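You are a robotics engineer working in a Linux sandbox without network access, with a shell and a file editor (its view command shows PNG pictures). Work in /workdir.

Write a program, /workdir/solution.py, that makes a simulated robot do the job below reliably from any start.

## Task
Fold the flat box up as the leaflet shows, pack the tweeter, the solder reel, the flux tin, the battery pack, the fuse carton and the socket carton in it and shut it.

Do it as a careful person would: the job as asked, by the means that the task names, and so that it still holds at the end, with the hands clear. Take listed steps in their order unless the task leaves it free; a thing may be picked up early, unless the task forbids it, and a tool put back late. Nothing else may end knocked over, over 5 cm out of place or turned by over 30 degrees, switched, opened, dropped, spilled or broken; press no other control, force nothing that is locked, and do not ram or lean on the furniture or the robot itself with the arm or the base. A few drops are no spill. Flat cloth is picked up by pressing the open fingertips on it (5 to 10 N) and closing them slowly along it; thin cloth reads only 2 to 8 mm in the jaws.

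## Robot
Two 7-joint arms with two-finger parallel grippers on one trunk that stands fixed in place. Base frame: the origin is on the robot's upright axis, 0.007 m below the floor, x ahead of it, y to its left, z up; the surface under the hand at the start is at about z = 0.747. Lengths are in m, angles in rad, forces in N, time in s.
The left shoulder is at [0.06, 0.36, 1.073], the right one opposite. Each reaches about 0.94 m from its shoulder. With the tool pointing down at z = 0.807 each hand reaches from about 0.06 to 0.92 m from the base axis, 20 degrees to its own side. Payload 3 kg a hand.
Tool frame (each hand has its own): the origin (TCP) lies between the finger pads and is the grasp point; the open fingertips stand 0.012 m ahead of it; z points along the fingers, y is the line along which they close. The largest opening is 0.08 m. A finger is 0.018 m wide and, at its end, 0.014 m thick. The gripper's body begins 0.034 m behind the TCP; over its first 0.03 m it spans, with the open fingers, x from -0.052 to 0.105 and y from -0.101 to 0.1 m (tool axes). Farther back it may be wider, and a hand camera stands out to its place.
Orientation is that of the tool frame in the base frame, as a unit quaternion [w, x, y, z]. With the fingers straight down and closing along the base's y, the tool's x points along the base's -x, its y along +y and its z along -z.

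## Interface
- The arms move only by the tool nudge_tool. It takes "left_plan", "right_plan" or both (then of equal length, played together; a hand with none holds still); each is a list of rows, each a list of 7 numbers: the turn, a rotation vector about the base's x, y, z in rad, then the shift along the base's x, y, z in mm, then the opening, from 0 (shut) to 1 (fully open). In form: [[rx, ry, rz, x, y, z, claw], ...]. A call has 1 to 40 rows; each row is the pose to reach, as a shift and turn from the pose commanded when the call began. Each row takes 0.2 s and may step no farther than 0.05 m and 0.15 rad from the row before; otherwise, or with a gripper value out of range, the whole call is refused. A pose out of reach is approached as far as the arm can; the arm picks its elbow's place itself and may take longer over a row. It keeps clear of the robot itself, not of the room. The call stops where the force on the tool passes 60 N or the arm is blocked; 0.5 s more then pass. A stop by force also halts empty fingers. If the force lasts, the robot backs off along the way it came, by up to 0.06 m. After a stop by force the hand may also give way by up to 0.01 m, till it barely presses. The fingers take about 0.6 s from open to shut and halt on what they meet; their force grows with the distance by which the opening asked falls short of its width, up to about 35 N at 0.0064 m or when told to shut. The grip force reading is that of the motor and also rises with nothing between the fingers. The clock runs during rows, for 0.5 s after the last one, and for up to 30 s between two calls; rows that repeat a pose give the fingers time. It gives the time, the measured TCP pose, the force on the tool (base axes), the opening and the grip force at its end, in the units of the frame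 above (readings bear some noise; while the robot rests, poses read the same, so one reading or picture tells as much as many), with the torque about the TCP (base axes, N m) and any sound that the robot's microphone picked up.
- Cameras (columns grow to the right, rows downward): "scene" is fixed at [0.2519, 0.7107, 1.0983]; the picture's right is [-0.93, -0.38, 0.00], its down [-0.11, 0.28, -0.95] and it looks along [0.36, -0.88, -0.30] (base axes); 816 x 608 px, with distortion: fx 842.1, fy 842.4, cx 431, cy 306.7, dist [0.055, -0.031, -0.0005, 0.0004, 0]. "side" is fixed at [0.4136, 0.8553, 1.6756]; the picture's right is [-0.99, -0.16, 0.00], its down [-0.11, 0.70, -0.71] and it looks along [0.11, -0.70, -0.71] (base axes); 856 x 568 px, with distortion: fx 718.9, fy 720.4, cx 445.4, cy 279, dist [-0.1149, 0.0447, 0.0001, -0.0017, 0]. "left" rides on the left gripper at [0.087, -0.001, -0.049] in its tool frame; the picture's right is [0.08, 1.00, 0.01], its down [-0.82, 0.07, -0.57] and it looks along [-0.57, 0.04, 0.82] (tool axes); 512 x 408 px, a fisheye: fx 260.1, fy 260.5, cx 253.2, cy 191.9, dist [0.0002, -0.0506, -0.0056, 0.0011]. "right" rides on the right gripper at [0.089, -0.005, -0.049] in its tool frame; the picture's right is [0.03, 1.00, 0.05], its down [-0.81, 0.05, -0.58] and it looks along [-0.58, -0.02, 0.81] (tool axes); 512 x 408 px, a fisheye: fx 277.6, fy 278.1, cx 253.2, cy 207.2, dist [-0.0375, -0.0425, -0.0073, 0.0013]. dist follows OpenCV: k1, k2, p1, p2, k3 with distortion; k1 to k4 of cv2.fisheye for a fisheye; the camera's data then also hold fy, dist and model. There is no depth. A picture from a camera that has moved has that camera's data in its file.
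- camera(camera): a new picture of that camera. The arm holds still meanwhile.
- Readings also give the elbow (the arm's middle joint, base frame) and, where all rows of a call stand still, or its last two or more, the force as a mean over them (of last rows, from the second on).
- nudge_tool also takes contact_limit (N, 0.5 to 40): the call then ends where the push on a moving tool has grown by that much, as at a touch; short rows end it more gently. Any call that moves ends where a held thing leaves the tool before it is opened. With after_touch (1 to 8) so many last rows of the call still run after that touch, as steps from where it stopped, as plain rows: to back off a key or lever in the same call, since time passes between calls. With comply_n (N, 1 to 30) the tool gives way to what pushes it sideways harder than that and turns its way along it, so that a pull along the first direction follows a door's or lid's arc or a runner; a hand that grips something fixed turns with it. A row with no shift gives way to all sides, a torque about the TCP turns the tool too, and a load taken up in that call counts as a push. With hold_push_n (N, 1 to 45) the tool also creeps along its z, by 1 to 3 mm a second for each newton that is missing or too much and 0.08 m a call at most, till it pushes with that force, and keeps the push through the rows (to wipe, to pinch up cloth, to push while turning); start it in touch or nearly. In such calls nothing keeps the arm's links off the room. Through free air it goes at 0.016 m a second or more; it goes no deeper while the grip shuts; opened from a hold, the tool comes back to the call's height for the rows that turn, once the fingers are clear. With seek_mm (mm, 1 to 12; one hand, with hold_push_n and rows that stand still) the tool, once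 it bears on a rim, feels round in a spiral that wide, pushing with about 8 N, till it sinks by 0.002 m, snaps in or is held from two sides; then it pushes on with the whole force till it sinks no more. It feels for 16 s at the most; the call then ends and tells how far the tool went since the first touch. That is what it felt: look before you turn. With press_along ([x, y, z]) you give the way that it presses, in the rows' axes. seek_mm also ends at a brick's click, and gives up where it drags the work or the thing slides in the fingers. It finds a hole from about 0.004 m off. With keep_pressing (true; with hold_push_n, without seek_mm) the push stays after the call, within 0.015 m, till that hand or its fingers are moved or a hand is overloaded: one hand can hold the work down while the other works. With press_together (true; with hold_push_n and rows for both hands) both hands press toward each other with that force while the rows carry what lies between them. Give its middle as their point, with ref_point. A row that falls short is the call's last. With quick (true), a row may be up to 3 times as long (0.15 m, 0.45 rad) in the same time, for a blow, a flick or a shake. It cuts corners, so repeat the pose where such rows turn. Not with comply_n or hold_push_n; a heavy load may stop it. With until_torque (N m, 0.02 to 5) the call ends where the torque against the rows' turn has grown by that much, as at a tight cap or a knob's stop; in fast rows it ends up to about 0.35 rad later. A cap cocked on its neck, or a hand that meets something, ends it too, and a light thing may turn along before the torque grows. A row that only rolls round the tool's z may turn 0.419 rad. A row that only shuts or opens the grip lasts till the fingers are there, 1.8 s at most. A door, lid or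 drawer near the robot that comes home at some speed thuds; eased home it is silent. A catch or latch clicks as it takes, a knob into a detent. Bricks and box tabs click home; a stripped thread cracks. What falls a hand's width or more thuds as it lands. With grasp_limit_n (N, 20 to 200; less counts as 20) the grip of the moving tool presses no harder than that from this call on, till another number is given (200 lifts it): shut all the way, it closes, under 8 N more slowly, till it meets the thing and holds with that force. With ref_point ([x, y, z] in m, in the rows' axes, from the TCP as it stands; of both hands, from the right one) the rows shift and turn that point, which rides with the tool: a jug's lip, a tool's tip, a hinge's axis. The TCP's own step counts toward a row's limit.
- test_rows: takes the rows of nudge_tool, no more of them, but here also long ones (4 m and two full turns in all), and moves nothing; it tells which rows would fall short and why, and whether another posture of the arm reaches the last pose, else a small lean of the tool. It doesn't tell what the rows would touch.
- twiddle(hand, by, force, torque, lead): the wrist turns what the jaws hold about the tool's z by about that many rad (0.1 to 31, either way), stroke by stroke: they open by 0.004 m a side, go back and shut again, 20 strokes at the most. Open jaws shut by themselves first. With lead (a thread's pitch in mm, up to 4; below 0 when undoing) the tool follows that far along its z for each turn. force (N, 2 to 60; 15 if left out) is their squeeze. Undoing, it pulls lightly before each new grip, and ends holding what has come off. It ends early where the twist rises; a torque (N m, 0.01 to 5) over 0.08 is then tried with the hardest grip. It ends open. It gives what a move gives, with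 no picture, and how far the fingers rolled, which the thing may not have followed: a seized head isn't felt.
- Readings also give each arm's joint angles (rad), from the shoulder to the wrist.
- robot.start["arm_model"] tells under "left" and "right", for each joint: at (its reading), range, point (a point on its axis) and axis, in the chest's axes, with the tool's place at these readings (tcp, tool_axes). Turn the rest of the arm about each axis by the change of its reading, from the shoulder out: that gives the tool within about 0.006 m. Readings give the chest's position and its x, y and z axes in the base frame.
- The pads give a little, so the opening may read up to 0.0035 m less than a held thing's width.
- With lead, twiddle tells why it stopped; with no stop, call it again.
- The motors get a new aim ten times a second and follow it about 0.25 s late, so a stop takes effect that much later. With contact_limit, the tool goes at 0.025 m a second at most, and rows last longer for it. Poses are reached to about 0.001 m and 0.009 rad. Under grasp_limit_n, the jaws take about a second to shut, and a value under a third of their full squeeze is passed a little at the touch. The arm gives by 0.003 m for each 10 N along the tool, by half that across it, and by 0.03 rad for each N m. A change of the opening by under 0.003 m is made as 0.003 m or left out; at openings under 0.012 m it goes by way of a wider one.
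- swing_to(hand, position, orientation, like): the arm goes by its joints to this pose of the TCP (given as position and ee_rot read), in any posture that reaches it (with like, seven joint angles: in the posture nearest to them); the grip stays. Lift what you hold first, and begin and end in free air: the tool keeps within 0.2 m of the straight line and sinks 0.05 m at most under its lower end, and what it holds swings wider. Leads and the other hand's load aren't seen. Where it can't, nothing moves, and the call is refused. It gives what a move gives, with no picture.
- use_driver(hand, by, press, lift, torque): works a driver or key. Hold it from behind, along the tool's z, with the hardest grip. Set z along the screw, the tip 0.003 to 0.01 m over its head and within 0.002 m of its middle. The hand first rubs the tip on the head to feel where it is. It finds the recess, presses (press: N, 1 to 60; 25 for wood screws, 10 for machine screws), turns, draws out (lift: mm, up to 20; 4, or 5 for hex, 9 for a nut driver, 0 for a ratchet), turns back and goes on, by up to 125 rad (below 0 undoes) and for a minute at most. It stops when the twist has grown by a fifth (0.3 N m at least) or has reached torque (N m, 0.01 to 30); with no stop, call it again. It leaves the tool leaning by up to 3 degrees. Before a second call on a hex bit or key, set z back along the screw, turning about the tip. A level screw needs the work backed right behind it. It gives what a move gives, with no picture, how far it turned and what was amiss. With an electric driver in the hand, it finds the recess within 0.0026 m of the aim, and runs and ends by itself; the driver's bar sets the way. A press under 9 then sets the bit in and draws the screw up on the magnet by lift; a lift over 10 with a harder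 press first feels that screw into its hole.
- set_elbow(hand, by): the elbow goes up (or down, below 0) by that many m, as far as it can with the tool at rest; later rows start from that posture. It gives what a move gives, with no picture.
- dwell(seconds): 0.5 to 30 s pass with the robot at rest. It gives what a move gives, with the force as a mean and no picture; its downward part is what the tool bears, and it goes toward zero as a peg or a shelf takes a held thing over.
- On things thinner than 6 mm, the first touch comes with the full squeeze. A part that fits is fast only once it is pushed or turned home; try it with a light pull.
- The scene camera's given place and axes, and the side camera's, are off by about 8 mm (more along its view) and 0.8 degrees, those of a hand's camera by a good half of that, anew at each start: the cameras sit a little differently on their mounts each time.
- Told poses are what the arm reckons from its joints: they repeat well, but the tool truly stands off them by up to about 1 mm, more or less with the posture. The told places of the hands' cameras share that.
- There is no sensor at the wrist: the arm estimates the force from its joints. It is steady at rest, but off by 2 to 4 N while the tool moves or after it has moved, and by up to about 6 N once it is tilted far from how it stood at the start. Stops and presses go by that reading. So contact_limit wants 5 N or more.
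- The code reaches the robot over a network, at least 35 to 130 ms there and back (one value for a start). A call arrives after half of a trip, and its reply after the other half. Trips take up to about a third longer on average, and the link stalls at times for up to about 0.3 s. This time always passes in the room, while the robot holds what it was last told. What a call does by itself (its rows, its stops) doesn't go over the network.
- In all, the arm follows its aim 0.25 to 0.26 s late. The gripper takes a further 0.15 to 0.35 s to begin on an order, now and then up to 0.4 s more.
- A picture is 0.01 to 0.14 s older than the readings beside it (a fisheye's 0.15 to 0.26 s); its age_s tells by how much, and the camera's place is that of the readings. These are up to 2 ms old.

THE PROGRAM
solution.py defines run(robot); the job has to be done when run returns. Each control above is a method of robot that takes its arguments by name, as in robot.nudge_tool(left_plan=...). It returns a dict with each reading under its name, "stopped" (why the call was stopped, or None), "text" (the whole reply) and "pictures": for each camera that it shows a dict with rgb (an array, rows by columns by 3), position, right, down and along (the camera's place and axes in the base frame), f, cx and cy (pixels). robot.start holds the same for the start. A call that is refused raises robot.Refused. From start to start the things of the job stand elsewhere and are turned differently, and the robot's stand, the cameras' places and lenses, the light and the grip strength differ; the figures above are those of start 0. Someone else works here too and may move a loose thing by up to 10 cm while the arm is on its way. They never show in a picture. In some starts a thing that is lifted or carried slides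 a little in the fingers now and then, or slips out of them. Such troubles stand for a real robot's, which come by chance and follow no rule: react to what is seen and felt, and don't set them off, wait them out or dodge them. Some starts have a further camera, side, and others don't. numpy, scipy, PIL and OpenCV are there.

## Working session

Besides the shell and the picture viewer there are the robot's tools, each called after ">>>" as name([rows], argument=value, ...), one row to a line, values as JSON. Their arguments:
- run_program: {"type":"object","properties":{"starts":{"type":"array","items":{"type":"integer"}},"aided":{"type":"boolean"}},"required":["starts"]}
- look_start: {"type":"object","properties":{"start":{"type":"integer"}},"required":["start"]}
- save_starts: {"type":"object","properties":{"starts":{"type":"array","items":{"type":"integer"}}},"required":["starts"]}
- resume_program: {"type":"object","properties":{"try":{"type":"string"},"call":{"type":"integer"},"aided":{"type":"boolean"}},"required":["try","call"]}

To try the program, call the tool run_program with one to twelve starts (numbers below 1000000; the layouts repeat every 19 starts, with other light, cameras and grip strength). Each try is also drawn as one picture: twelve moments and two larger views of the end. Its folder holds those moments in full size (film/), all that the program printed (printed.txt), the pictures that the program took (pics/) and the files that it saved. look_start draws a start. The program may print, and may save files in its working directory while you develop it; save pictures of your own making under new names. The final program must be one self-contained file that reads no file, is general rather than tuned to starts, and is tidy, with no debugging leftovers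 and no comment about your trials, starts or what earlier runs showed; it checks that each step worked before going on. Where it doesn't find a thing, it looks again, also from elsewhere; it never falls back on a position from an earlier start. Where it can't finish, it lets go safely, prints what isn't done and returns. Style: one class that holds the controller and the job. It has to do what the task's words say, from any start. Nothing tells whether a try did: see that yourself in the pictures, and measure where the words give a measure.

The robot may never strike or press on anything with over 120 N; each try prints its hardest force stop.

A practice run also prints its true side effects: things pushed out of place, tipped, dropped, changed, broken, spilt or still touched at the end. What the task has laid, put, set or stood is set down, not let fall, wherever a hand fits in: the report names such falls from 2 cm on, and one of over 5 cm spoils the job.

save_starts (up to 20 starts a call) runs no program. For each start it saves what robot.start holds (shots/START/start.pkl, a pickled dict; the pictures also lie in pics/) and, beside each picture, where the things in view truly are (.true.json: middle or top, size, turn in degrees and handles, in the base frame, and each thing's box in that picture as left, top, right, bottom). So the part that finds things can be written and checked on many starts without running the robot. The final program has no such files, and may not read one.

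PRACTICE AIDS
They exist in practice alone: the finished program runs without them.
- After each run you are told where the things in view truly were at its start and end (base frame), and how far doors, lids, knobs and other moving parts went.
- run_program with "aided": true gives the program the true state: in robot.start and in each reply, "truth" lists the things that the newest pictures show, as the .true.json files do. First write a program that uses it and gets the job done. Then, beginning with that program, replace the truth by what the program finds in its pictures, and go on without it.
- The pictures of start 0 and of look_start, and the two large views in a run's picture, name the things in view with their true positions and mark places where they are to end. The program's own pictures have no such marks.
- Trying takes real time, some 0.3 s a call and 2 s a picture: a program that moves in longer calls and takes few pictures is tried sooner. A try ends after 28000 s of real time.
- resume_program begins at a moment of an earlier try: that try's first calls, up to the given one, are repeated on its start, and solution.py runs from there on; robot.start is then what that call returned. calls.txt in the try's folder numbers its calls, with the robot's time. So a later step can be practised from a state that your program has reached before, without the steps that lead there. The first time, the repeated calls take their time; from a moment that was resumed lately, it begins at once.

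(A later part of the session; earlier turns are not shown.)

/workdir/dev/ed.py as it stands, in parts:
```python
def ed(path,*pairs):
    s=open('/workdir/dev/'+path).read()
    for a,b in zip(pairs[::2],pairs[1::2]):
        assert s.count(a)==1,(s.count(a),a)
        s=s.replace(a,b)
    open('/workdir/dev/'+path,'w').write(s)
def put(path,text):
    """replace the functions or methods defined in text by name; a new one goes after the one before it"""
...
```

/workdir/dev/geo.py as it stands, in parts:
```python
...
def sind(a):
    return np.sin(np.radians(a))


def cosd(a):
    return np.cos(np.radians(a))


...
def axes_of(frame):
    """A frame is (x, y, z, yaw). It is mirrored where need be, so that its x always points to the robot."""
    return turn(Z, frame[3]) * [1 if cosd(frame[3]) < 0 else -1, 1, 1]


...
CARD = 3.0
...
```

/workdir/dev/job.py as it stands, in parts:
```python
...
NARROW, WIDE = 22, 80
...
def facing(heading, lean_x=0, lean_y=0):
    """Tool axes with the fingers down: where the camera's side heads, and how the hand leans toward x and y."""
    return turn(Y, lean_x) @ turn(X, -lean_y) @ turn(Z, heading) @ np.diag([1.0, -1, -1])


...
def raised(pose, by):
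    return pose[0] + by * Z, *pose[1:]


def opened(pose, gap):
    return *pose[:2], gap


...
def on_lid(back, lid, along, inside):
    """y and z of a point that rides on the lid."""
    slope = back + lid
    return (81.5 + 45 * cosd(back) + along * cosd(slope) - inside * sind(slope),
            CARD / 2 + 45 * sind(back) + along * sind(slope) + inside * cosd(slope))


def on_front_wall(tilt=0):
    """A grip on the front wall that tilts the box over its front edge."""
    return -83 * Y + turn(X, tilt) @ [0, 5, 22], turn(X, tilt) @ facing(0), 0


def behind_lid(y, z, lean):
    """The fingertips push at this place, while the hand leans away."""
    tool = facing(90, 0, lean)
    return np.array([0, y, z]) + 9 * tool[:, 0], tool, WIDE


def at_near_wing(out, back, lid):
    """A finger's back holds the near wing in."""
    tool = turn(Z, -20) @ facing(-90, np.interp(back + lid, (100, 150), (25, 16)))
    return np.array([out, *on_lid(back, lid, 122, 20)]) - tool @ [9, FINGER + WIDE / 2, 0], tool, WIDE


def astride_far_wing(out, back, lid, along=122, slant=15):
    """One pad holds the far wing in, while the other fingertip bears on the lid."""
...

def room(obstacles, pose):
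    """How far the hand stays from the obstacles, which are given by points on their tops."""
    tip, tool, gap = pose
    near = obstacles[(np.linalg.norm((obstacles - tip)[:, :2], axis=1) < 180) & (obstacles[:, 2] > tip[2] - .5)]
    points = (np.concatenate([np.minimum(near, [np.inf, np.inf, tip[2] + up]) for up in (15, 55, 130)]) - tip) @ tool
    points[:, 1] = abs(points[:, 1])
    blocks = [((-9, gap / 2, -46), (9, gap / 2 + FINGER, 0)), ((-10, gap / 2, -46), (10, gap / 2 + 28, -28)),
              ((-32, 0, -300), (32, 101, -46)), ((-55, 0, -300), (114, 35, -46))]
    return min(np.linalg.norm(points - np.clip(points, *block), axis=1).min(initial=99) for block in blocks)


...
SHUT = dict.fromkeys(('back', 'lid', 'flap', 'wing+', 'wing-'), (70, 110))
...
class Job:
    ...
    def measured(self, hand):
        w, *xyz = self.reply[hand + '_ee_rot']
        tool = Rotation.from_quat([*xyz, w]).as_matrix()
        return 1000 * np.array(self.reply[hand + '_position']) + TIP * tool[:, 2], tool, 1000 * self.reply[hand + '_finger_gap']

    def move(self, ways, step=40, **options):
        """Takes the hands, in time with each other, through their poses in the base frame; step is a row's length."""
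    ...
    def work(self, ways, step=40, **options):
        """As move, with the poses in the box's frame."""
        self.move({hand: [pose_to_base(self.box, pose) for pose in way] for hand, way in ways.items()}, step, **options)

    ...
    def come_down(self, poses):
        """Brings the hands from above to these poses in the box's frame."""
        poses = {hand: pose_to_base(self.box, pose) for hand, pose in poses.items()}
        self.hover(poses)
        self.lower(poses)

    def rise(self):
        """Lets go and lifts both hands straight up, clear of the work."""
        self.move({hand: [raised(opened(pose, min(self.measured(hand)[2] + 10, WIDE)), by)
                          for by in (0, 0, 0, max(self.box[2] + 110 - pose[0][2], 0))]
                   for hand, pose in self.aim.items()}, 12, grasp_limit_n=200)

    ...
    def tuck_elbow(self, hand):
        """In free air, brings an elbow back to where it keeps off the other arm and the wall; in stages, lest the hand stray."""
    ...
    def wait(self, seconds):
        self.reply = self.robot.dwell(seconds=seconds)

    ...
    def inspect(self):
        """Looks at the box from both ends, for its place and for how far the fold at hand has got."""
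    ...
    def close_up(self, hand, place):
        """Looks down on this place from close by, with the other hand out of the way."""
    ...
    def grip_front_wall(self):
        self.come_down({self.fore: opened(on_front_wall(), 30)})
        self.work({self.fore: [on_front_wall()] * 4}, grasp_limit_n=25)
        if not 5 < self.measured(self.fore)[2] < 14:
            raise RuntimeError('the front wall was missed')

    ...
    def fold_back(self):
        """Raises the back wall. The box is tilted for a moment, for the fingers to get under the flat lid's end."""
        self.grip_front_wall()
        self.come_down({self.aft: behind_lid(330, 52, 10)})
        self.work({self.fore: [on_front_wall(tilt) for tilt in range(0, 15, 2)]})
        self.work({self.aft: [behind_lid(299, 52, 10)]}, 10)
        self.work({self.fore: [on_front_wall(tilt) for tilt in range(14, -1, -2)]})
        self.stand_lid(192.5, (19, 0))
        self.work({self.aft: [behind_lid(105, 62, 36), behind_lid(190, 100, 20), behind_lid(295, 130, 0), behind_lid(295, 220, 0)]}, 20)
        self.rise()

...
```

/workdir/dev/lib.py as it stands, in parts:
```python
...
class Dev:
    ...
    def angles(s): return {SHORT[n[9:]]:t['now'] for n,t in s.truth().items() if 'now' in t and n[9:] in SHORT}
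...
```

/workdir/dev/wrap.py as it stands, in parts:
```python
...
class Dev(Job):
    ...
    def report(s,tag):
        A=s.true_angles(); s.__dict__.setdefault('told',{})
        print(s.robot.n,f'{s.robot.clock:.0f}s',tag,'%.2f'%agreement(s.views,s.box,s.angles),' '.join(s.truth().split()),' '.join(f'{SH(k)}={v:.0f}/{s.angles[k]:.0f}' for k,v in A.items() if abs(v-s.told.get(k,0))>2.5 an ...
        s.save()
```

```bash
cd /workdir/dev; ls ../runs/065*/ ../runs/065*/film; ./L $(basename ../runs/065*) 640 720; cat ed.py; cat fake.py
```

```text
../runs/065_start18/:
689.pkl
calls.txt
film
film.png
joints.txt
log.txt
pics
printed.txt
rep.txt
solution.py

../runs/065_start18/film:
00_1142s.png
01_1142s.png
02_1142s.png
03_1203s.png
04_1203s.png
05_1203s.png
06_1203s.png
07_1203s.png
08_1203s.png
09_1214s.png
10_1214s.png
11_1214s.png
641 hover:213 l[0 -78 95] f[1 1 1] g30 b[1 1 2] y-0
645 grip_front_wall:602 l[-0 -78 22] f[1 1 1] g9 b[1 1 2] y-0
646 grip_front_wall:602 l[-0 -78 22] f[2 0 1] g9 b[1 1 2] y-0
647 grip_front_wall:602 l[-0 -78 22] f[1 0 1] g9 b[1 1 2] y-0
648 grip_front_wall:602 l[-0 -78 22] f[1 1 1] g9 b[1 1 2] y-0
649 hover:213 r[0 304 95] f[1 -1 -1] b[1 1 2] y-0
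652 stand_lid:683 l[0 -78 22] f[6 -1 10] g9 b[1 1 2] y-0
653 stand_lid:684 l[0 -78 22] f[5 -1 11] g9 r[0 283 5] f[-1 7 -0] b[1 -0 2] y-0 li=12 ba=-0
654 stand_lid:684 l[-0 -78 22] f[5 -1 10] g9 r[-0 278 24] f[-1 6 -2] b[1 -0 2] y-0 li=19 fl=90
655 stand_lid:684 l[-0 -78 22] f[5 -1 10] g9 r[0 268 49] f[-1 2 -2] b[1 -0 2] y-0 li=24 fl=82 ba=4
656 stand_lid:684 l[-0 -78 22] f[6 -1 10] g9 r[0 256 72] f[-0 2 -2] b[1 -0 2] y-0 li=26 fl=73 ba=10
657 stand_lid:684 l[-0 -78 22] f[5 -1 10] g9 r[1 242 93] f[0 1 -1] b[1 -0 2] y-0 fl=66 ba=17
658 stand_lid:684 l[-0 -78 22] f[6 -1 11] g9 r[0 225 112] f[0 1 -3] b[1 -0 2] y-0 li=27 fl=58 ba=23
659 stand_lid:684 l[-0 -78 22] f[5 -1 10] g9 r[1 205 129] f[-1 2 -3] b[1 -0 2] y-0 li=32 fl=75 ba=27
660 stand_lid:684 l[-0 -78 22] f[5 -1 10] g9 r[0 180 143] f[-0 2 -3] b[1 -0 2] y-0 li=37 ba=31
661 stand_lid:684 l[-0 -78 22] f[6 -1 10] g9 r[-0 153 155] f[-0 1 -2] b[1 -0 2] y-0 li=42 ba=36
662 stand_lid:684 l[-0 -78 22] f[5 -1 10] g9 r[-0 126 164] f[-0 2 -2] b[1 -0 2] y-0 li=48 ba=41
663 stand_lid:684 l[-0 -78 22] f[5 -1 10] g9 r[1 97 170] f[1 1 -3] b[1 -0 2] y-0 li=54 ba=45
664 stand_lid:684 l[-0 -78 22] f[5 -1 10] g9 r[0 106 57] f[-1 4 0] b[1 -0 2] y-0 li=49 ba=60
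665 stand_lid:684 l[-0 -78 22] f[6 -1 12] g9 r[-1 83 57] f[0 6 11] b[1 -0 2] y-0 li=29 ba=90
666 shut:751 l[-0 -78 22] f[5 -1 10] g9 b[1 -0 2] y-0
667 shut:752 l[-0 -78 22] f[5 -1 10] g9 r[0 107 65] f[-1 -0 -1] b[1 -0 2] y-0 ba=67
668 shut:752 l[-0 -78 22] f[5 -1 10] g9 r[1 112 160] f[-1 -0 -3] b[1 -0 2] y-0 ba=61
669 shut:752 l[-1 -78 22] f[5 -1 10] g9 r[-82 114 163] f[0 1 -1] b[1 -0 2] y-0
670 shut:752 l[-1 -78 22] f[5 -1 10] g9 r[-85 77 162] f[-1 -0 -1] b[1 -0 2] y-0 li=32 ba=68
671 shut:755 l[-1 -78 22] f[2 1 1] g30 b[1 -0 2] y-0 to=76
672 shut:755 l[-1 -78 22] f[2 1 1] g30 b[1 -0 2] y-0
673 shut:755 l[-1 -78 22] f[2 0 1] g30 b[1 -0 2] y-0
674 shut:755 l[-1 -78 22] f[2 1 1] g30 b[1 -0 2] y-0
675 shut:755 l[-0 -78 92] f[-0 1 -0] g30 b[1 -0 2] y-0
676 shut:755 l[-0 -110 110] f[2 1 -0] b[1 -0 2] y-0
678 shut:757 l[150 -100 120] f[2 2 -0] b[1 -0 2] y-0
679 shut:757 l[176 49 137] f[1 1 -1] b[1 -0 2] y-0
680 shut:758 l[171 50 137] f[0 2 -2] r[-85 77 162] f[1 0 -2] b[1 -0 2] y-0
681 shut:759 l[137 50 137] f[8 -0 -0] g79 r[-51 78 162] f[-10 0 -2] b[4 -0 2] y1 w-=100 w+=111
682 shut:760 l[138 9 121] f[9 -0 0] g79 r[-51 38 147] f[-11 4 0] b[2 -0 2] y1 w-=104 li=49 ba=69 w+=106
683 shut:760 l[140 -19 100] f[15 -8 2] g78 r[-52 12 130] f[-7 10 9] b[1 -0 2] y2 be-=112 li=59 s-=89 ba=73 w+=100
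684 shut:760 l[139 -32 86] f[4 -1 -1] g79 r[-55 1 122] f[-5 2 0] b[-2 -5 2] y2 w-=99 be-=95 s-=92 s+=92 ba=75 w+=97
685 rise:225 l[138 -33 107] f[3 -2 -4] g79 r[-56 1 124] f[-5 3 3] b[-1 -6 3] y1 t1 be-=92 li=55 ba=79 w+=99
def ed(path,*pairs):
    s=open('/workdir/dev/'+path).read()
    for a,b in zip(pairs[::2],pairs[1::2]):
        assert s.count(a)==1,(s.count(a),a)
        s=s.replace(a,b)
    open('/workdir/dev/'+path,'w').write(s)
def put(path,text):
    """replace the functions or methods defined in text by name; a new one goes after the one before it"""
    import re
    s=open('/workdir/dev/'+path).read(); text=text.strip('\n'); ind=re.match(' *',text).group(); end=None
    for blk in re.split(r'\n+(?=%sdef )'%ind,text):
        name=re.match(r' *def (\w+)',blk).group(1)
        m=re.search(r'^%sdef %s\(.*(\n+%s .*)*'%(ind,name,ind),s,re.M)
        if m: a,b=m.span()
        else: a=b=end; blk=('\n\n' if ind else '\n\n\n')+blk
        s=s[:a]+blk+s[b:]; end=a+len(blk)
    open('/workdir/dev/'+path,'w').write(s)
def cut(path,*names):
    import re
    s=open('/workdir/dev/'+path).read()
    for name in names:
        m=re.search(r'^( *)def %s\(.*(\n+\1 .*)*\n+'%name,s,re.M); s=s[:m.start()]+s[m.end():]
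    open('/workdir/dev/'+path,'w').write(s)
import sys,time; sys.path.insert(0,'/workdir/dev')
from kin import ARM,Rot,ST
import os
import numpy as np
np.set_printoptions(precision=1,suppress=True,linewidth=200)
H=('left','right')
class Fake:
    """kinematics only"""
    class Refused(Exception): pass
    def __init__(s):
        s.q={'left':np.array([-.1,0,.3,2.3,0,.9,.2]),'right':np.array([-.1,0,.3,2.3,0,.9,.2])}
        s.P={h:ARM[h].fk(s.q[h])[:2] for h in H}; s.g={h:.08 for h in H}; s.t=0; s.reset(); s.start={**s.rep(),'arm_model':ST['arm_model']}
    def reset(s): s.m=dict(hand=(999,''),link=(999,''),jm=(999,''),err=(0,''),elb=(0,''))
    def rep(s):
        r={'stopped':None,'text':'','clock':s.t}
        for h in H:
            q=Rot.from_matrix(s.P[h][1]).as_quat(); r.update({h+'_position':s.P[h][0],h+'_ee_rot':[q[3],*q[:3]],h+'_finger_gap':max(s.g[h],.009),h+'_joint angles':s.q[h],h+'_contact_force':[0,0,0]})
        return r
    def note(s,e):
        f=sys._getframe(2)
        while f.f_code.co_name in('move','work','nudge_tool'): f=f.f_back
        w=f'{f.f_code.co_name}:{f.f_lineno}'
        a,b=ARM['left'],ARM['right']; D=1000*(np.linalg.norm(a.spheres(s.q['left'])[:,None]-b.spheres(s.q['right'])[None],axis=2)-a.sr[:,None]-b.sr[None])
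        for k,v in dict(hand=D[13:,13:].min(),link=min(D[:13].min(),D[:,:13].min()),jm=57.3*min(ARM[h].margin(s.q[h]) for h in H),err=-e*1000,elb=1000*b.fk(s.q['right'])[2][3][1]).items():
            if round(v)<s.m[k][0]: s.m[k]=(round(v),w)
    def nudge_tool(s,**a):
        P0=dict(s.P); hs=[h for h in H if h+'_plan' in a]; prev={h:np.zeros(7) for h in hs}
        for i in range(len(a[hs[0]+'_plan'])):
            e=0
            for h in hs:
                r=np.array(a[h+'_plan'][i]); assert np.linalg.norm(r[3:6]-prev[h][3:6])<=50 and (Rot.from_rotvec(r[:3])*Rot.from_rotvec(prev[h][:3]).inv()).magnitude()<=.15; prev[h]=r
                s.P[h]=(P0[h][0]+r[3:6]/1000,Rot.from_rotvec(r[:3]).as_matrix()@P0[h][1]); s.g[h]=r[6]*.08
                s.q[h],x=ARM[h].step(s.q[h],*s.P[h],it=8); e=max(e,x)
            s.note(e); s.t+=.2
        s.t+=.65; return s.rep()
    def dwell(s,seconds): s.t+=seconds; return s.rep()
    def swing_to(s,hand,position,orientation,like):
        q0=s.q[hand]; s.q[hand],e=ARM[hand].line(np.array(like,float),np.array(position),Rot.from_quat([*orientation[1:],orientation[0]]).as_matrix()); d=1000*(ARM[hand].fk((q0+s.q[hand])/2)[0]-position); s.dev=max(getattr(s,'dev',0),np.linalg.norm(d)); (np.linalg.norm(d)>22+(position[2]*1000-850)/3 and print(hand,round(position[2]*1000-752),d.round(),np.degrees(q0).round().astype(int).tolist(),np.degrees(s.q[hand]).round().astype(int).tolist())); s.t+=3; s.swings=getattr(s,'swings',0)+1; return s.rep()
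from job import *
class Dry(Job):
    def look_from(s,poses):
        s.move({h:[p] for h,p in poses.items()})
        for h in poses: s.tuck_elbow(h)
        return [None]*len(poses)
import job
job.fit_box=lambda v,f,a,*k,**kw:(f,a); job.ear_angle=lambda *a:90; job.agreement=lambda *a:1; job.support=lambda *a:np.ones(1)
if __name__=='__main__':
    worst={}
    for box in eval(sys.argv[1]):
        r=Fake(); j=Dry(r); j.box=np.array([box[0],box[1],740,box[2]],float); j.fore,j.aft=HANDS if cosd(box[2])<0 else HANDS[::-1]
        j.look_around(); j.inspect()
        for n,f,*a in j.steps()[2:]:
            if 'pack' in n: continue
            if 'moving' in n: j.box[0]=max(j.box[0],min(j.box[0]+75,560)); j.inspect(); continue
            if len(sys.argv)>2 and not any(w in n for w in sys.argv[2:]): continue
            r.reset(); j.station=j.box; (f(*a) if 'ear' in n.split() else a[1](*a[2:])); j.inspect()
            for k,v in r.m.items(): worst.setdefault(n,{}).setdefault(k,[]).append(v)
    print('swings',r.swings,r.dev)
    lim=dict(hand=25,link=28,jm=8,err=-1,elb=-385)
    for n,m in worst.items(): print(n[-12:],*[f'{k}={[a for a,b in v]}@{min(v)[1]}' for k,v in m.items() if min(v)[0]<lim[k]])
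```

View /workdir/runs/065_start18/film.png

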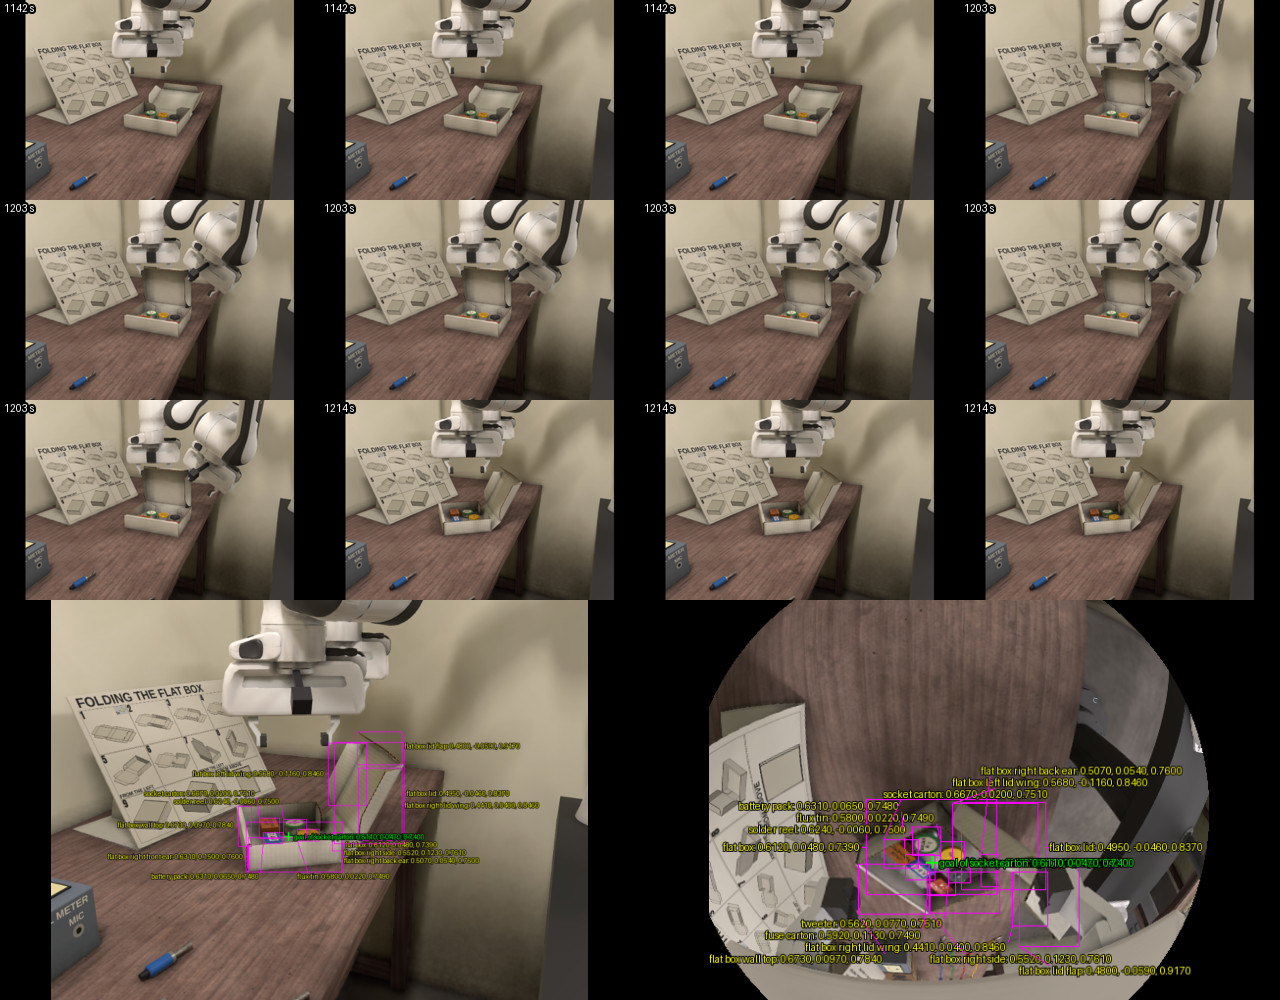

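```bash
cd /workdir; ls runs | grep 047; grep -n "up\|127\|back\|grip\|^(7\|^(8\|rel\|home\|press" runs/047*/printed.txt | tail -22 | cut -c1-330; ls runs/065_start18/pics | tail
```

```text
047_start3
17:up t=469 B[-85.3 113.8 184.6] e[ 0.4 -0.1 0.6] f[-1.9 1.3 -2.1] g80.0 box[0. 0. 1.] y180 t0 LID=22
18:127 t=473 B[-84.9 12.8 139.5] e[ 0.4 -0.1 1.1] f[ 0.7 1.1 -0.6] g80.0 box[0. 0. 1.] y180 t0 LID=35
19:back t=477 box[0. 0. 1.] y180 t0 LID=22
21:grip t=485 F[136.6 50.7 138.2] e[3. 1.3 0.9] f[10.7 -0.1 -0.6] g79.4 B[-51.2 77.8 162.6] e[-2.6 0.7 0.8] f[-7.7 -2.1 -1.6] g80.0 box[ 5. -5. 1.] y-178 t0 BW=73 LW=97 RW=110
22:(72, 48) t=487 F[136.3 9.8 119.4] e[2.6 0.9 2. ] f[10.2 -0.8 2.9] g79.4 B[-50.8 36.2 146.9] e[-2.4 0.6 1.4] f[-6.6 1.2 1. ] g80.0 box[ 3. -5. 1.] y-178 t0 LID=40
23:(76, 60) t=488 F[137. -17.1 94.9] e[3.4 0.3 2. ] f[12.5 -2.6 1.3] g79.0 B[-51.8 9. 126.7] e[-3.8 1.7 3.2] f[-7.5 1.7 3.4] g80.0 box[ 1. -3. 1.] y-177 t0 LID=53 LW=100 RW=104
24:(80, 72) t=490 F[138.6 -36.2 63. ] e[ 4.9 -0.3 0.1] f[15. -3.4 -1.3] g78.8 B[-52.8 -11.7 99.7] e[-5.3 2. 4.4] f[-10.6 3.5 6.6] g80.2 box[-1. 3. 2.] y-175 t0 LID=64 RW=100
25:(82, 80) t=491 F[138.9 -42.8 42. ] e[ 5.2 -0.2 -0.2] f[14.5 -1.9 -2.1] g78.8 B[-53.2 -20.4 79.8] e[-6.1 1.6 4.5] f[-13.3 1.7 5.9] g80.2 box[-0. 7. 6.] y-173 t2 LID=76 LW=96
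26:(85, 82) t=492 F[139.3 -46.5 31.2] e[ 5.6 -0.4 -0.5] f[16.5 -2.8 -2.1] g78.7 B[-53.3 -25.4 71.5] e[-6.4 1.1 6.3] f[-11.7 0.7 8.4] g80.0 box[-3. 6. 3.] y-173 t1 RW=98
27:rel t=494 B[-60. -24. 75.4] e[-0. 0.1 0.2] f[ 0.1 -1.3 -0.5] g80.0 box[-6. 7. 1.] y-173 t0 LBE=91 LID=78 LW=87
28:home t=497 B[-60.3 -31.7 48.9] e[-0.3 -0.2 0.9] f[-0.5 0.1 0. ] g80.0 box[-6. 6. 1.] y-173 t0 LID=89
29:press t=498 B[-60.2 -31.8 45.9] e[-0.2 -0.3 1.9] f[0.1 0.8 4.2] g80.0 box[-6. 6. 1.] y-173 t0 LID=90
750_left.json
750_left.png
751_right.json
751_right.png
```

```bash
cd /workdir/dev; sed -n '/def swing_lid/,/^$/p;/def shut/,/# ---/p' job_ctx8a.py | head -50; ./L 063_start18 640 665 | head -24
```

```text
    def shut(self):
        """Lowers the lid with both wings held in, and presses it home."""
        def both(out, *bends):
            return {self.fore: [at_near_wing(out, *bend) for bend in bends], self.aft: [astride_far_wing(out, *bend) for bend in bends]}

        self.raise_lid()
        self.work({self.fore: [((0, -78, 70), facing(-90, 0, -14), WIDE), ((150, -100, 120), facing(-100, 15), WIDE),
                               at_near_wing(128, 68, 32)]})
        self.work(both(122, (68, 32)))
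        self.work(both(85, (68, 32)), 4)
        self.work(both(85, (72, 48), (76, 60), (80, 72), (82, 80), (85, 82)), 8)
        self.work(both(100, (85, 82)), 6)
        self.work({self.fore: [at_near_wing(125, 83, 76)], self.aft: [astride_far_wing(100, 85, 82, slant=0)]})
        home = astride_far_wing(100, 90, 90, slant=0)
        self.work({self.aft: [home, raised(home, -4)]}, 3)
        self.wait(4)
        self.rise()

    # ------------------------------------------------------------ the job
641 hover:202 r[-87 304 95] f[1 -0 -2] b[1 1 2] y-0
644 hover:202 l[-0 -77 95] f[1 3 -0] b[1 1 2] y-0
647 pin:517 l[-0 -77 49] f[4 -1 18] b[1 1 2] y-0
648 raise_lid:726 l[-0 -77 49] f[4 -1 19] r[-85 114 159] f[-1 1 -2] b[1 1 2] y-0 li=47
649 raise_lid:728 l[-1 -77 49] f[5 -2 20] r[-85 31 107] f[-0 1 -0] b[1 1 2] y-0 li=83
650 raise_lid:729 l[-1 -77 49] f[4 -1 18] b[1 1 2] y-0
651 raise_lid:730 l[-1 -77 49] f[4 -2 18] r[-85 77 162] f[-0 -1 -2] b[1 1 2] y-0 li=67
652 shut:738 l[176 50 137] f[-1 1 -2] b[1 1 2] y-0
653 shut:740 l[171 49 137] f[0 2 -1] r[-85 77 162] f[1 1 -1] b[1 1 2] y-0
654 shut:741 l[133 50 138] f[2 -0 3] r[-50 77 162] f[-5 1 -1] b[1 2 2] y-0 li=80 ba=28 w+=56
655 shut:742 l[135 -50 44] f[2 -10 8] r[-47 -25 76] f[3 7 18] b[3 3 2] y-0 w-=-26
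656 shut:743 l[152 -47 40] f[-0 1 0] r[-58 -30 73] f[11 -0 18] b[2 3 2] y-0 w-=-31
657 shut:744 l[176 -43 56] f[1 1 -1] r[-60 -28 83] f[2 -4 8] b[2 3 2] y-0 w-=-32 li=117
658 shut:746 r[-60 -37 59] f[4 -5 25] b[2 3 2] y-0 w-=-62 li=122
659 shut:747 r[-60 -39 58] f[1 -9 22] b[2 3 2] y-0 in=105 to=74
660 rise:214 l[176 -44 110] f[1 1 0] r[-60 -31 110] f[-1 1 -2] b[3 8 2] y-1 be-=103
```

```bash
cd /workdir/dev; cp job.py job_ctx9a.py; python - <<'E'
from ed import *
ed('job.py','''def behind_lid(y, z, lean):
    """The fingertips push at this place, while the hand leans away."""
    tool = facing(90, 0, lean)
''','''def pushing(y, z, lean):
    """Both fingertips push along y at this place, while the hand leans away."""
    tool = facing(90 * np.sign(lean), 0, lean)
''','behind_lid(295, 130, 0), behind_lid(295, 220, 0)','behind_lid(295, 130, 1), behind_lid(295, 220, 1)')
s=open('job.py').read().replace('behind_lid','pushing'); open('job.py','w').write(s)
put('job.py','''
    def stand_lid(self, length, start, depth):
        """Swings the lid up by its end, from these bends of back wall and lid, and pushes the back wall upright."""
        arc = []
        for back, lid in np.linspace(start, (60, 28), 11):
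            lean, below = np.interp(back + lid, (55, 88), (10, 42)), np.interp(back + lid, (35, 65), (depth, 26))
            y, z = on_lid(back, lid, length, -CARD / 2)
            arc.append(pushing(y - 3 - below * sind(lean), max(z - below * cosd(lean), 5), lean))
        self.work({self.fore: [raised(on_front_wall(), -4)]})
        self.work({self.aft: arc + [pushing(98, 62, 36), pushing(74, 58, 36)]}, 12)
''')
ed('job.py','self.stand_lid(192.5, (19, 0))','self.stand_lid(192.5, (19, 0), 26)')
put('job.py','''
    def shut(self):
        """Lowers the lid, with its wings and then its flap tucked in, and presses it home."""
        if self.angles['back'] + self.angles['lid'] < 145:
            self.tuck_wings((68, max(32, self.angles['lid'] + 3)))
        else:
            self.work({self.aft: [raised(on_top(64), 80)]})
        self.work({self.aft: [on_top(64)]}, 10)
        self.work({self.fore: [pushing(-140, 130, -20)]})
        self.tuck_elbow(self.fore)
        self.work({self.fore: [pushing(-105, 88, -35), pushing(-64, 86, -35)]}, 8)
        self.work({self.fore: [pushing(-64, z, -35) for z in (61, 61)], self.aft: [on_top(75), on_top(79)]}, 4)
        self.work({self.fore: [pushing(-100, 65, -35), pushing(-190, 110, -1)]}, 20)
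        self.work({self.aft: [on_top(90), on_top(89, 122), on_top(92, 122)]}, 5)
        self.wait(4)
        height = self.measured(self.aft)[0][2] - self.box[2]
        self.rise()
        if height > 52:
            raise RuntimeError('the lid did not go home')

    def tuck_wings(self, upright):
        """Stands the lid up and swings it forward with both wings held in, till they lie between the side walls."""
        def both(out, *bends):
            return {self.fore: [at_near_wing(out, *bend) for bend in bends], self.aft: [astride_far_wing(out, *bend) for bend in bends]}

        self.grip_front_wall()
        self.come_down({self.aft: pushing(295, 5, 10)})
        self.stand_lid(154.6, (0, min(self.angles['lid'] - 5, 20)), 10)
        self.wait(4)
        self.work({self.aft: [pushing(100, 70, 36), pushing(105, 165, 30), astride_far_wing(122, 60, 30, slant=0),
                              astride_far_wing(122, *upright)]}, 15)
        free = opened(on_front_wall(), 30)
        self.work({self.fore: [free] * 4 + [raised(free, 70), ((0, -110, 110), facing(-90), WIDE)]}, 20, grasp_limit_n=200)
        self.tuck_elbow(self.fore)
        corner = (160, -150, 120), facing(-100, 15), WIDE
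        self.work({self.fore: [corner, at_near_wing(128, *upright)]})
        try:
            self.work(both(85, upright), 4)
            self.work(both(85, (92, upright[1] + 4), (92, 54), (90, 64)), 8)
        finally:
            apart = {self.fore: 45 * axes_of(self.box)[:, 0], self.aft: -30 * axes_of(self.box)[:, 0]}
            self.move({hand: [(tip + apart[hand], tool, gap)] for hand, (tip, tool, gap) in self.aim.items()}, 8)
            self.work({self.fore: [corner]})
''')
put('job.py','''
def room(obstacles, pose):
    PLACEHOLDER
''') if 0 else None
ed('job.py','''def room(obstacles, pose):''','''def on_top(lid, along=55):
    """A fingertip holds the lid down at this bend."""
    return astride_far_wing(105, 90, lid, along, 0)


def room(obstacles, pose):''')
E
sed -i "s/^if __name__=='__main__':/import contextlib\nif __name__=='__main__':/; s/r.reset(); j.station=j.box; (f(\*a) if 'ear' in n.split() else a\[1\](\*a\[2:\])); j.inspect()/r.reset(); j.station=j.box; (f(*a) if 'ear' in n.split() else a[1](*a[2:])); j.inspect()/" fake.py
python fake.py "[(429,30,180),(469,30,186),(509,30,174),(561,30,180),(509,-80,0)]" shut "back wall"
```

```text
left 95 [-11.   1. -20.] [19, 23, 7, 125, -5, 33, 30] [-20, 33, 46, 123, -38, 40, 52]
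swings 8 7.821667194501869
he back wall elb=[-400, -365, -378, -354, -348]@fold_back:678
ting the lid link=[18, 16, 23, 13, 9]@rise:230 jm=[2, 5, 0, 6, 3]@tuck_wings:785 elb=[-346, -342, -340, -324, -401]@tuck_wings:785
```

```bash
cd /workdir/dev; sed -n '678p;785p' job.py; cat tr.py; python tr.py "(509,30,180)" shut 2>&1 | tail -32
```

```text
        self.work({self.aft: [pushing(105, 62, 36), pushing(190, 100, 20), pushing(295, 130, 1), pushing(295, 220, 1)]}, 20)
            self.work(both(85, (92, upright[1] + 4), (92, 54), (90, 64)), 8)
import sys; sys.path.insert(0,'/workdir/dev')
from fake import *
from kin import clear
box=eval(sys.argv[1]); r=Fake(); j=Dry(r); j.box=np.array([box[0],box[1],740,box[2]],float); j.fore,j.aft=HANDS if cosd(box[2])<0 else HANDS[::-1]
j.look_around(); j.inspect()
def spy(k):
    o=getattr(r,k)
    def f(**a):
        r.reset(); x=o(**a); g=sys._getframe(1)
        while g.f_code.co_name in('move','work'): g=g.f_back
        if g.f_code.co_name!='lower': print(f'{g.f_code.co_name}:{g.f_lineno}',*[np.degrees(r.q[h]).round().astype(int).tolist() for h in H],*[v[0] for v in r.m.values()])
        return x
    setattr(r,k,f)
spy('nudge_tool'); spy('swing_to')
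for n,f,*a in j.steps():
    if any(w in n for w in sys.argv[2:]): j.station=j.box; (f(*a) if 'ear' in n.split() else a[1](*a[2:])); j.inspect()
hover:218 [29, 17, 1, 135, 0, 29, 30] [12, 0, 4, 131, 0, 49, -78] 210 177 34 0 -336
tuck_elbow:248 [2, 19, 26, 134, -16, 30, 41] [12, 0, 4, 131, 0, 49, -78] 999 999 999 0 0
tuck_elbow:248 [-22, 26, 48, 133, -36, 35, 54] [12, 0, 4, 131, 0, 49, -78] 999 999 999 0 0
grip_front_wall:607 [-13, 36, 37, 129, -47, 29, 62] [12, 0, 4, 131, 0, 49, -78] 237 221 43 0 -336
hover:218 [-13, 36, 37, 129, -47, 29, 62] [7, 10, 4, 146, 23, 24, -101] 235 221 28 0 -339
stand_lid:688 [-12, 36, 36, 129, -47, 29, 62] [3, 26, 8, 142, 31, 12, -109] 262 192 32 0 -336
stand_lid:689 [-12, 36, 36, 129, -47, 29, 62] [13, 25, 15, 132, 76, 26, -134] 68 112 30 0 -332
stand_lid:689 [-12, 36, 36, 129, -47, 29, 62] [15, 27, 16, 129, 77, 25, -133] 56 88 43 0 -288
tuck_wings:776 [-12, 36, 36, 129, -47, 29, 62] [29, 24, 1, 109, 0, 49, -75] 67 62 37 0 -308
tuck_wings:779 [-43, 34, 66, 134, -49, 42, -30] [29, 24, 1, 109, 0, 49, -75] 53 28 40 0 -259
tuck_elbow:248 [-20, 19, 44, 137, -25, 32, -46] [29, 24, 1, 109, 0, 49, -75] 999 999 999 0 0
tuck_wings:782 [-40, -20, 105, 156, 17, 2, -58] [29, 24, 1, 109, 0, 49, -75] 107 63 0 0 -259
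tuck_wings:784 [-56, -19, 115, 152, 14, 1, -61] [30, 20, 2, 117, 0, 46, -73] 32 43 18 0 -265
tuck_wings:785 [-102, -14, 150, 160, 8, -6, -68] [35, 40, 4, 93, 5, 59, -62] 29 45 14 0 -261
tuck_wings:788 [-87, -13, 142, 165, 14, -8, -67] [34, 44, 3, 86, 5, 62, -63] 41 80 9 0 -204
tuck_wings:789 [-15, -18, 66, 172, 41, 7, -89] [34, 44, 3, 86, 5, 62, -63] 100 100 2 0 -201
shut:754 [-15, -18, 66, 172, 41, 7, -89] [36, 33, -2, 111, 1, 36, -57] 125 91 2 0 -221
shut:755 [-32, 12, 50, 144, 25, 24, -95] [36, 33, -2, 111, 1, 36, -57] 141 70 6 0 -221
shut:757 [-32, 33, 56, 140, 35, 11, -108] [36, 33, -2, 111, 1, 36, -57] 92 32 30 0 -221
shut:758 [-30, 38, 53, 139, 34, 8, -109] [36, 35, -1, 110, 1, 35, -56] 91 25 34 0 -221
shut:759 [-5, 9, 20, 144, -5, 27, -71] [36, 35, -1, 110, 1, 35, -56] 108 42 30 0 -216
shut:760 [-5, 9, 20, 144, -5, 27, -71] [40, 42, -1, 99, 1, 38, -51] 115 37 30 0 -215
rise:230 [-5, 9, 20, 144, -5, 27, -71] [40, 35, -1, 101, 1, 45, -51] 108 24 30 0 -200
look_from:42 [-1, -5, 24, 140, 3, 45, -38] [25, 0, -8, 131, 0, 49, -78] 134 43 30 0 -335
tuck_elbow:248 [24, -4, 0, 140, 0, 45, -36] [25, 0, -8, 131, 0, 49, -78] 999 999 999 0 0
```

```bash
cd /workdir/dev; python - <<'E'
from ed import *
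ed('job.py','''        corner = (160, -150, 120), facing(-100, 15), WIDE
        self.work({self.fore: [corner, at_near_wing(128, *upright)]})''','''        self.work({self.fore: [((150, -100, 120), facing(-100, 15), WIDE), at_near_wing(128, *upright)]})''',
'''            self.work({self.fore: [corner]})
''','',
'''        self.work({self.fore: [pushing(-140, 130, -20)]})
        self.tuck_elbow(self.fore)
''','''        self.move({self.fore: [raised(self.aim[self.fore], 50)]})
        self.work({self.fore: [pushing(-140, 135, -20)]})
        self.tuck_elbow(self.fore)
''','pushing(-190, 110, -1)','pushing(-215, 110, -1)',
'''pushing(190, 100, 20), pushing(295, 130, 1), pushing(295, 220, 1)]}, 20)''','''pushing(190, 100, 20), *[((-45, 290, z), facing(90), WIDE) for z in (130, 220)]]}, 20)''')
E
python fake.py "[(429,30,180),(469,30,186),(509,30,174),(561,30,180),(509,-80,0)]" shut "back wall"
cat > ../solution.py <<'E'
import sys; sys.path.insert(0,'/workdir/dev')
from wrap import *
def run(robot):
    j=Dev(robot,'063_start18/640')
    j.split=1
    try: j.shut()
    except RuntimeError as e: print(e); j.rise()
    j.at_hand=SHUT; j.inspect(); j.report('x'); j.close_up(j.fore,j.box)
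E
```

```text
left 95 [-11.   1. -20.] [19, 23, 7, 125, -5, 33, 30] [-20, 33, 46, 123, -38, 40, 52]
swings 7 9.00725626880175
he back wall
ting the lid link=[21, 15, 29, 24, 34]@shut:759 jm=[6, 14, 15, 16, 10]@tuck_wings:782
```

>>> resume_program(try="063_start18", call=640, aided=true)

```text
start 18: the program ran to its end; ended at 1252 s after 67 calls; force stops 0; side effects: none; picture: runs/066_start18/film.png
truly, at the start (base frame, m): flat box middle [0.567, 0.058, 0.739], turned 137.0 degrees; tweeter middle [0.49, 0.313, 0.748], turned 67.0 degrees; flat box inside top [0.566, 0.057, 0.74], turned 137.0 degrees; solder reel middle [0.658, -0.327, 0.747], turned -33.0 degrees; flux tin middle [0.739, -0.335, 0.746], turned -22.0 degrees; battery pack middle [0.755, 0.306, 0.745], turned -126.0 degrees; fuse carton middle [0.659, 0.33, 0.746], turned 45.0 degrees; socket carton middle [0.495, -0.378, 0.748], turned 42.0 degrees; flat box left lid wing middle [0.507, -0.167, 0.739], turned to 0.0 degrees (shut 90.0, open 0.0); flat box left back ear middle [0.583, -0.099, 0.739], turned to 0.0 degrees (shut 90.0, open 0.0); flat box right front ear middle [0.552, 0.217, 0.739], turned to -0.0 degrees (shut 90.0, open 0.0); blue jack plug middle [0.565, 0.419, 0.744], turned 172.0 degrees; flat box inner wall middle [0.673, 0.172, 0.739], turned to -0.0 degrees (shut 90.0, open 0.0); flat box lid middle [0.429, -0.091, 0.739], turned to -0.0 degrees (shut 90.0, open 0.0); flat box wall top middle [0.656, 0.153, 0.739], turned to -0.0 degrees (shut 90.0, open 0.0); flat box left side middle [0.654, -0.023, 0.739], turned to 0.0 degrees (shut 90.0, open 0.0)
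truly, at the end (base frame, m): flat box middle [0.56, 0.026, 0.739], turned -171.0 degrees; tweeter middle [0.518, -0.02, 0.751], turned 117.0 degrees; flat box inside top [0.56, 0.024, 0.74], turned -171.0 degrees; solder reel middle [0.611, -0.003, 0.75], turned -49.0 degrees; flux tin middle [0.565, -0.015, 0.749], turned -13.0 degrees; battery pack middle [0.558, 0.047, 0.748], turned -171.0 degrees; fuse carton middle [0.499, 0.038, 0.749], turned 9.0 degrees; socket carton middle [0.613, 0.057, 0.751], turned 8.0 degrees; flat box lid middle [0.561, 0.022, 0.782], turned to 90.7 degrees (shut 90.0, open 0.0); flat box wall top middle [0.548, 0.104, 0.784], turned to 76.0 degrees (shut 90.0, open 0.0); flat box back wall middle [0.572, -0.054, 0.761], turned to 90.5 degrees (shut 90.0, open 0.0); flat box left lid wing middle [0.652, 0.038, 0.765], turned to 87.5 degrees (shut 90.0, open 0.0); flat box left side middle [0.656, 0.041, 0.761], turned to 89.2 degrees (shut 90.0, open 0.0); flat box lid flap middle [0.549, 0.095, 0.762], turned to 94.0 degrees (shut 90.0, open 0.0); flat box left back ear middle [0.642, -0.04, 0.761], turned to 90.0 degrees (shut 90.0, open 0.0); flat box inner wall middle [0.549, 0.1, 0.763], turned to 102.9 degrees (shut 90.0, open 0.0)
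truly, parts that move: flat box left lid wing turns from 90 (shut) to 0 (open) degrees: 0 at the start, 0 to 103.7 on the way, 87.5 at the end; flat box left back ear turns from 90 (shut) to 0 (open) degrees: 0 at the start, 0 to 91.8 on the way, 90 at the end; flat box right front ear turns from 90 (shut) to 0 (open) degrees: -0 at the start, -0 to -0 on the way, -0 at the end; flat box inner wall turns from 90 (shut) to 0 (open) degrees: -0 at the start, -0 to 103.5 on the way, 102.9 at the end; flat box lid turns from 90 (shut) to 0 (open) degrees: -0 at the start, -0 to 90.7 on the way, 90.7 at the end; flat box wall top turns from 90 (shut) to 0 (open) degrees: -0 at the start, -0 to 76.9 on the way, 76 at the end; flat box left side turns from 90 (shut) to 0 (open) degrees: 0 at the start, 0 to 89.2 on the way, 89.2 at the end; flat box lid flap turns from 90 (shut) to 0 (open) degrees: 94.2 at the start, 82.8 to 108.6 on the way, 94 at the end
```

```bash
cd /workdir/dev; ./L 066_start18 653 720 | sed 's/l\[-\?[01] -78 22\] f\[[^]]*\] g9//' | grep -v "g30"; cat ../runs/066_start18/rep.txt ../runs/066_start18/printed.txt; P=../runs/066_start18/pics; python mont.py a.png 3 0.8 0 $(ls $P/*.png | tail -3) 2>&1 | tail -1; cat mont.py
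```

```text
653 stand_lid:689  r[-0 284 15] f[-0 3 -2] b[1 1 2] y-0
654 stand_lid:689  r[-0 278 40] f[-0 1 -3] b[1 1 2] y-0 li=13 ba=7
655 stand_lid:689  r[1 270 64] f[0 1 -3] b[1 1 2] y-0 li=16 ba=11
656 stand_lid:689  r[1 259 87] f[-1 1 -2] b[1 1 2] y-0 li=20 ba=15
657 stand_lid:689  r[0 244 105] f[0 1 -4] b[1 1 2] y-0 li=26 ba=17
658 stand_lid:689  r[0 226 120] f[0 2 -1] b[1 1 2] y-0 li=30 ba=21
659 stand_lid:689  r[0 205 134] f[-0 2 -2] b[1 1 2] y-0 li=36 ba=24
660 stand_lid:689  r[0 180 143] f[0 2 -1] b[1 1 2] y-0 li=43 ba=26
661 stand_lid:689  r[-0 153 155] f[-1 2 -4] b[1 1 2] y-0 ba=37
662 stand_lid:689  r[-0 126 163] f[0 2 -1] b[1 1 2] y-0 li=48 ba=41
663 stand_lid:689  r[0 97 170] f[1 2 -2] b[1 1 2] y-0 li=54 ba=45
664 stand_lid:689  r[0 106 57] f[-1 3 1] b[1 1 2] y-0 li=49 ba=61
665 stand_lid:689  r[-1 84 55] f[1 7 5] b[1 1 2] y-0 li=29 ba=91
666 tuck_wings:776  b[1 1 2] y-0
667 tuck_wings:777  r[1 108 65] f[-0 0 -2] b[1 1 2] y-0 ba=67
668 tuck_wings:777  r[1 113 161] f[-1 -1 -2] b[1 1 2] y-0 fl=83 ba=61
669 tuck_wings:777  r[-82 115 163] f[0 0 -2] b[1 1 2] y-0
670 tuck_wings:777  r[-85 77 162] f[-0 -0 -1] b[1 1 2] y-0 li=32 ba=68
676 tuck_wings:780 l[-0 -110 110] f[2 1 0] b[1 1 2] y-0
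678 tuck_wings:782 l[150 -100 120] f[-1 1 -1] b[1 1 2] y-0
679 tuck_wings:782 l[177 49 137] f[-0 -1 -1] b[1 1 2] y-0
680 tuck_wings:784 l[137 49 137] f[8 -1 -1] g79 r[-51 78 162] f[-9 2 -2] b[4 -0 2] y-0 w-=99 li=34 ba=66 w+=111
681 tuck_wings:785 l[139 -21 112] f[12 -3 -0] g79 r[-52 10 140] f[-9 4 0] b[1 1 2] y1 w-=104 li=41 ba=86 w+=101
682 tuck_wings:785 l[141 -45 82] f[13 -8 -3] g78 r[-53 -12 112] f[-13 9 7] b[1 2 4] y2 t1 li=62 ba=82 w+=96
683 tuck_wings:785 l[141 -50 66] f[20 -9 -2] g78 r[-54 -19 98] f[-15 8 6] b[0 5 4] y4 t2 li=69 w+=94
684 tuck_wings:788 l[182 -46 68] f[-1 -0 -0] r[-77 -23 92] f[0 -0 -1] b[-1 6 2] y4 w-=86 ba=87 w+=87
685 shut:754 r[-65 41 72] f[-1 1 0] b[-1 6 2] y4 be-=89
686 shut:755 l[182 -47 117] f[1 1 -1] b[-1 6 2] y4
687 shut:756 l[0 -149 132] f[2 1 -1] b[-1 6 2] y4
689 shut:758 l[-0 -112 83] f[1 1 -1] b[-1 6 2] y4
690 shut:758 l[0 -71 81] f[1 0 -2] b[-1 6 2] y4 fl=94
691 shut:759 l[0 -72 56] f[1 0 -2] r[-65 37 64] f[4 -0 4] b[-1 6 2] y4 li=74 fl=108 ba=90
692 shut:759 l[1 -72 56] f[2 -0 -3] r[-65 36 62] f[2 3 8] b[-1 6 2] y4
693 shut:760 l[1 -107 60] f[0 0 -1] b[-1 6 2] y4 li=78 fl=96
694 shut:760 l[-0 -224 111] f[2 3 0] b[-1 6 2] y4
695 shut:761 r[-65 34 50] f[2 0 5] b[-1 6 2] y4 li=87 fl=94
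696 shut:761 r[-64 -32 49] f[0 1 -2] b[-1 4 2] y5 li=89
697 shut:761 r[-64 -32 46] f[0 1 4] b[-1 4 2] y5
698 shut:762 b[-1 4 2] y5 s-=89
699 rise:230 l[-0 -224 110] f[1 2 -0] r[-64 -31 110] f[-0 -0 -3] b[-1 4 2] y5
704 close_up:359 l[9 -145 130] f[1 2 0] r[182 343 250] f[-1 0 -1] b[0 1 2] y-1
703 1244s x 0.92 b[0. 1. 2.] y-1 w-=88/90 in=103/86 li=91/94 to=76/99 ba=91/86 w+=88/90
ValueError: not enough values to unpack (expected 4, got 1)
import sys,glob,cv2,numpy as np
# mont.py out cols scale x0,y0,x1,y1 files...
out,cols,sc,box=sys.argv[1],int(sys.argv[2]),float(sys.argv[3]),sys.argv[4]
ims=[]
for f in sys.argv[5:]:
    im=cv2.imread(f)
    if box!='-': x0,y0,x1,y1=map(int,box.split(',')); im=im[y0:y1,x0:x1]
    im=cv2.resize(im,None,fx=sc,fy=sc,interpolation=cv2.INTER_CUBIC if sc>1 else cv2.INTER_AREA)
    cv2.putText(im,f.split('/')[-1][:-4],(3,14),0,.5,(0,255,255)); ims.append(im)
h=max(i.shape[0] for i in ims); w=max(i.shape[1] for i in ims)
M=np.zeros((h*((len(ims)+cols-1)//cols),w*cols,3),np.uint8)
for k,im in enumerate(ims): M[k//cols*h:k//cols*h+im.shape[0],k%cols*w:k%cols*w+im.shape[1]]=im
cv2.imwrite(out,M)
```

```bash
cd /workdir/dev; P=../runs/066_start18/pics; python mont.py a.png 3 0.8 - $(ls $P/*.png | tail -3)
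```

```text
(no output)
```

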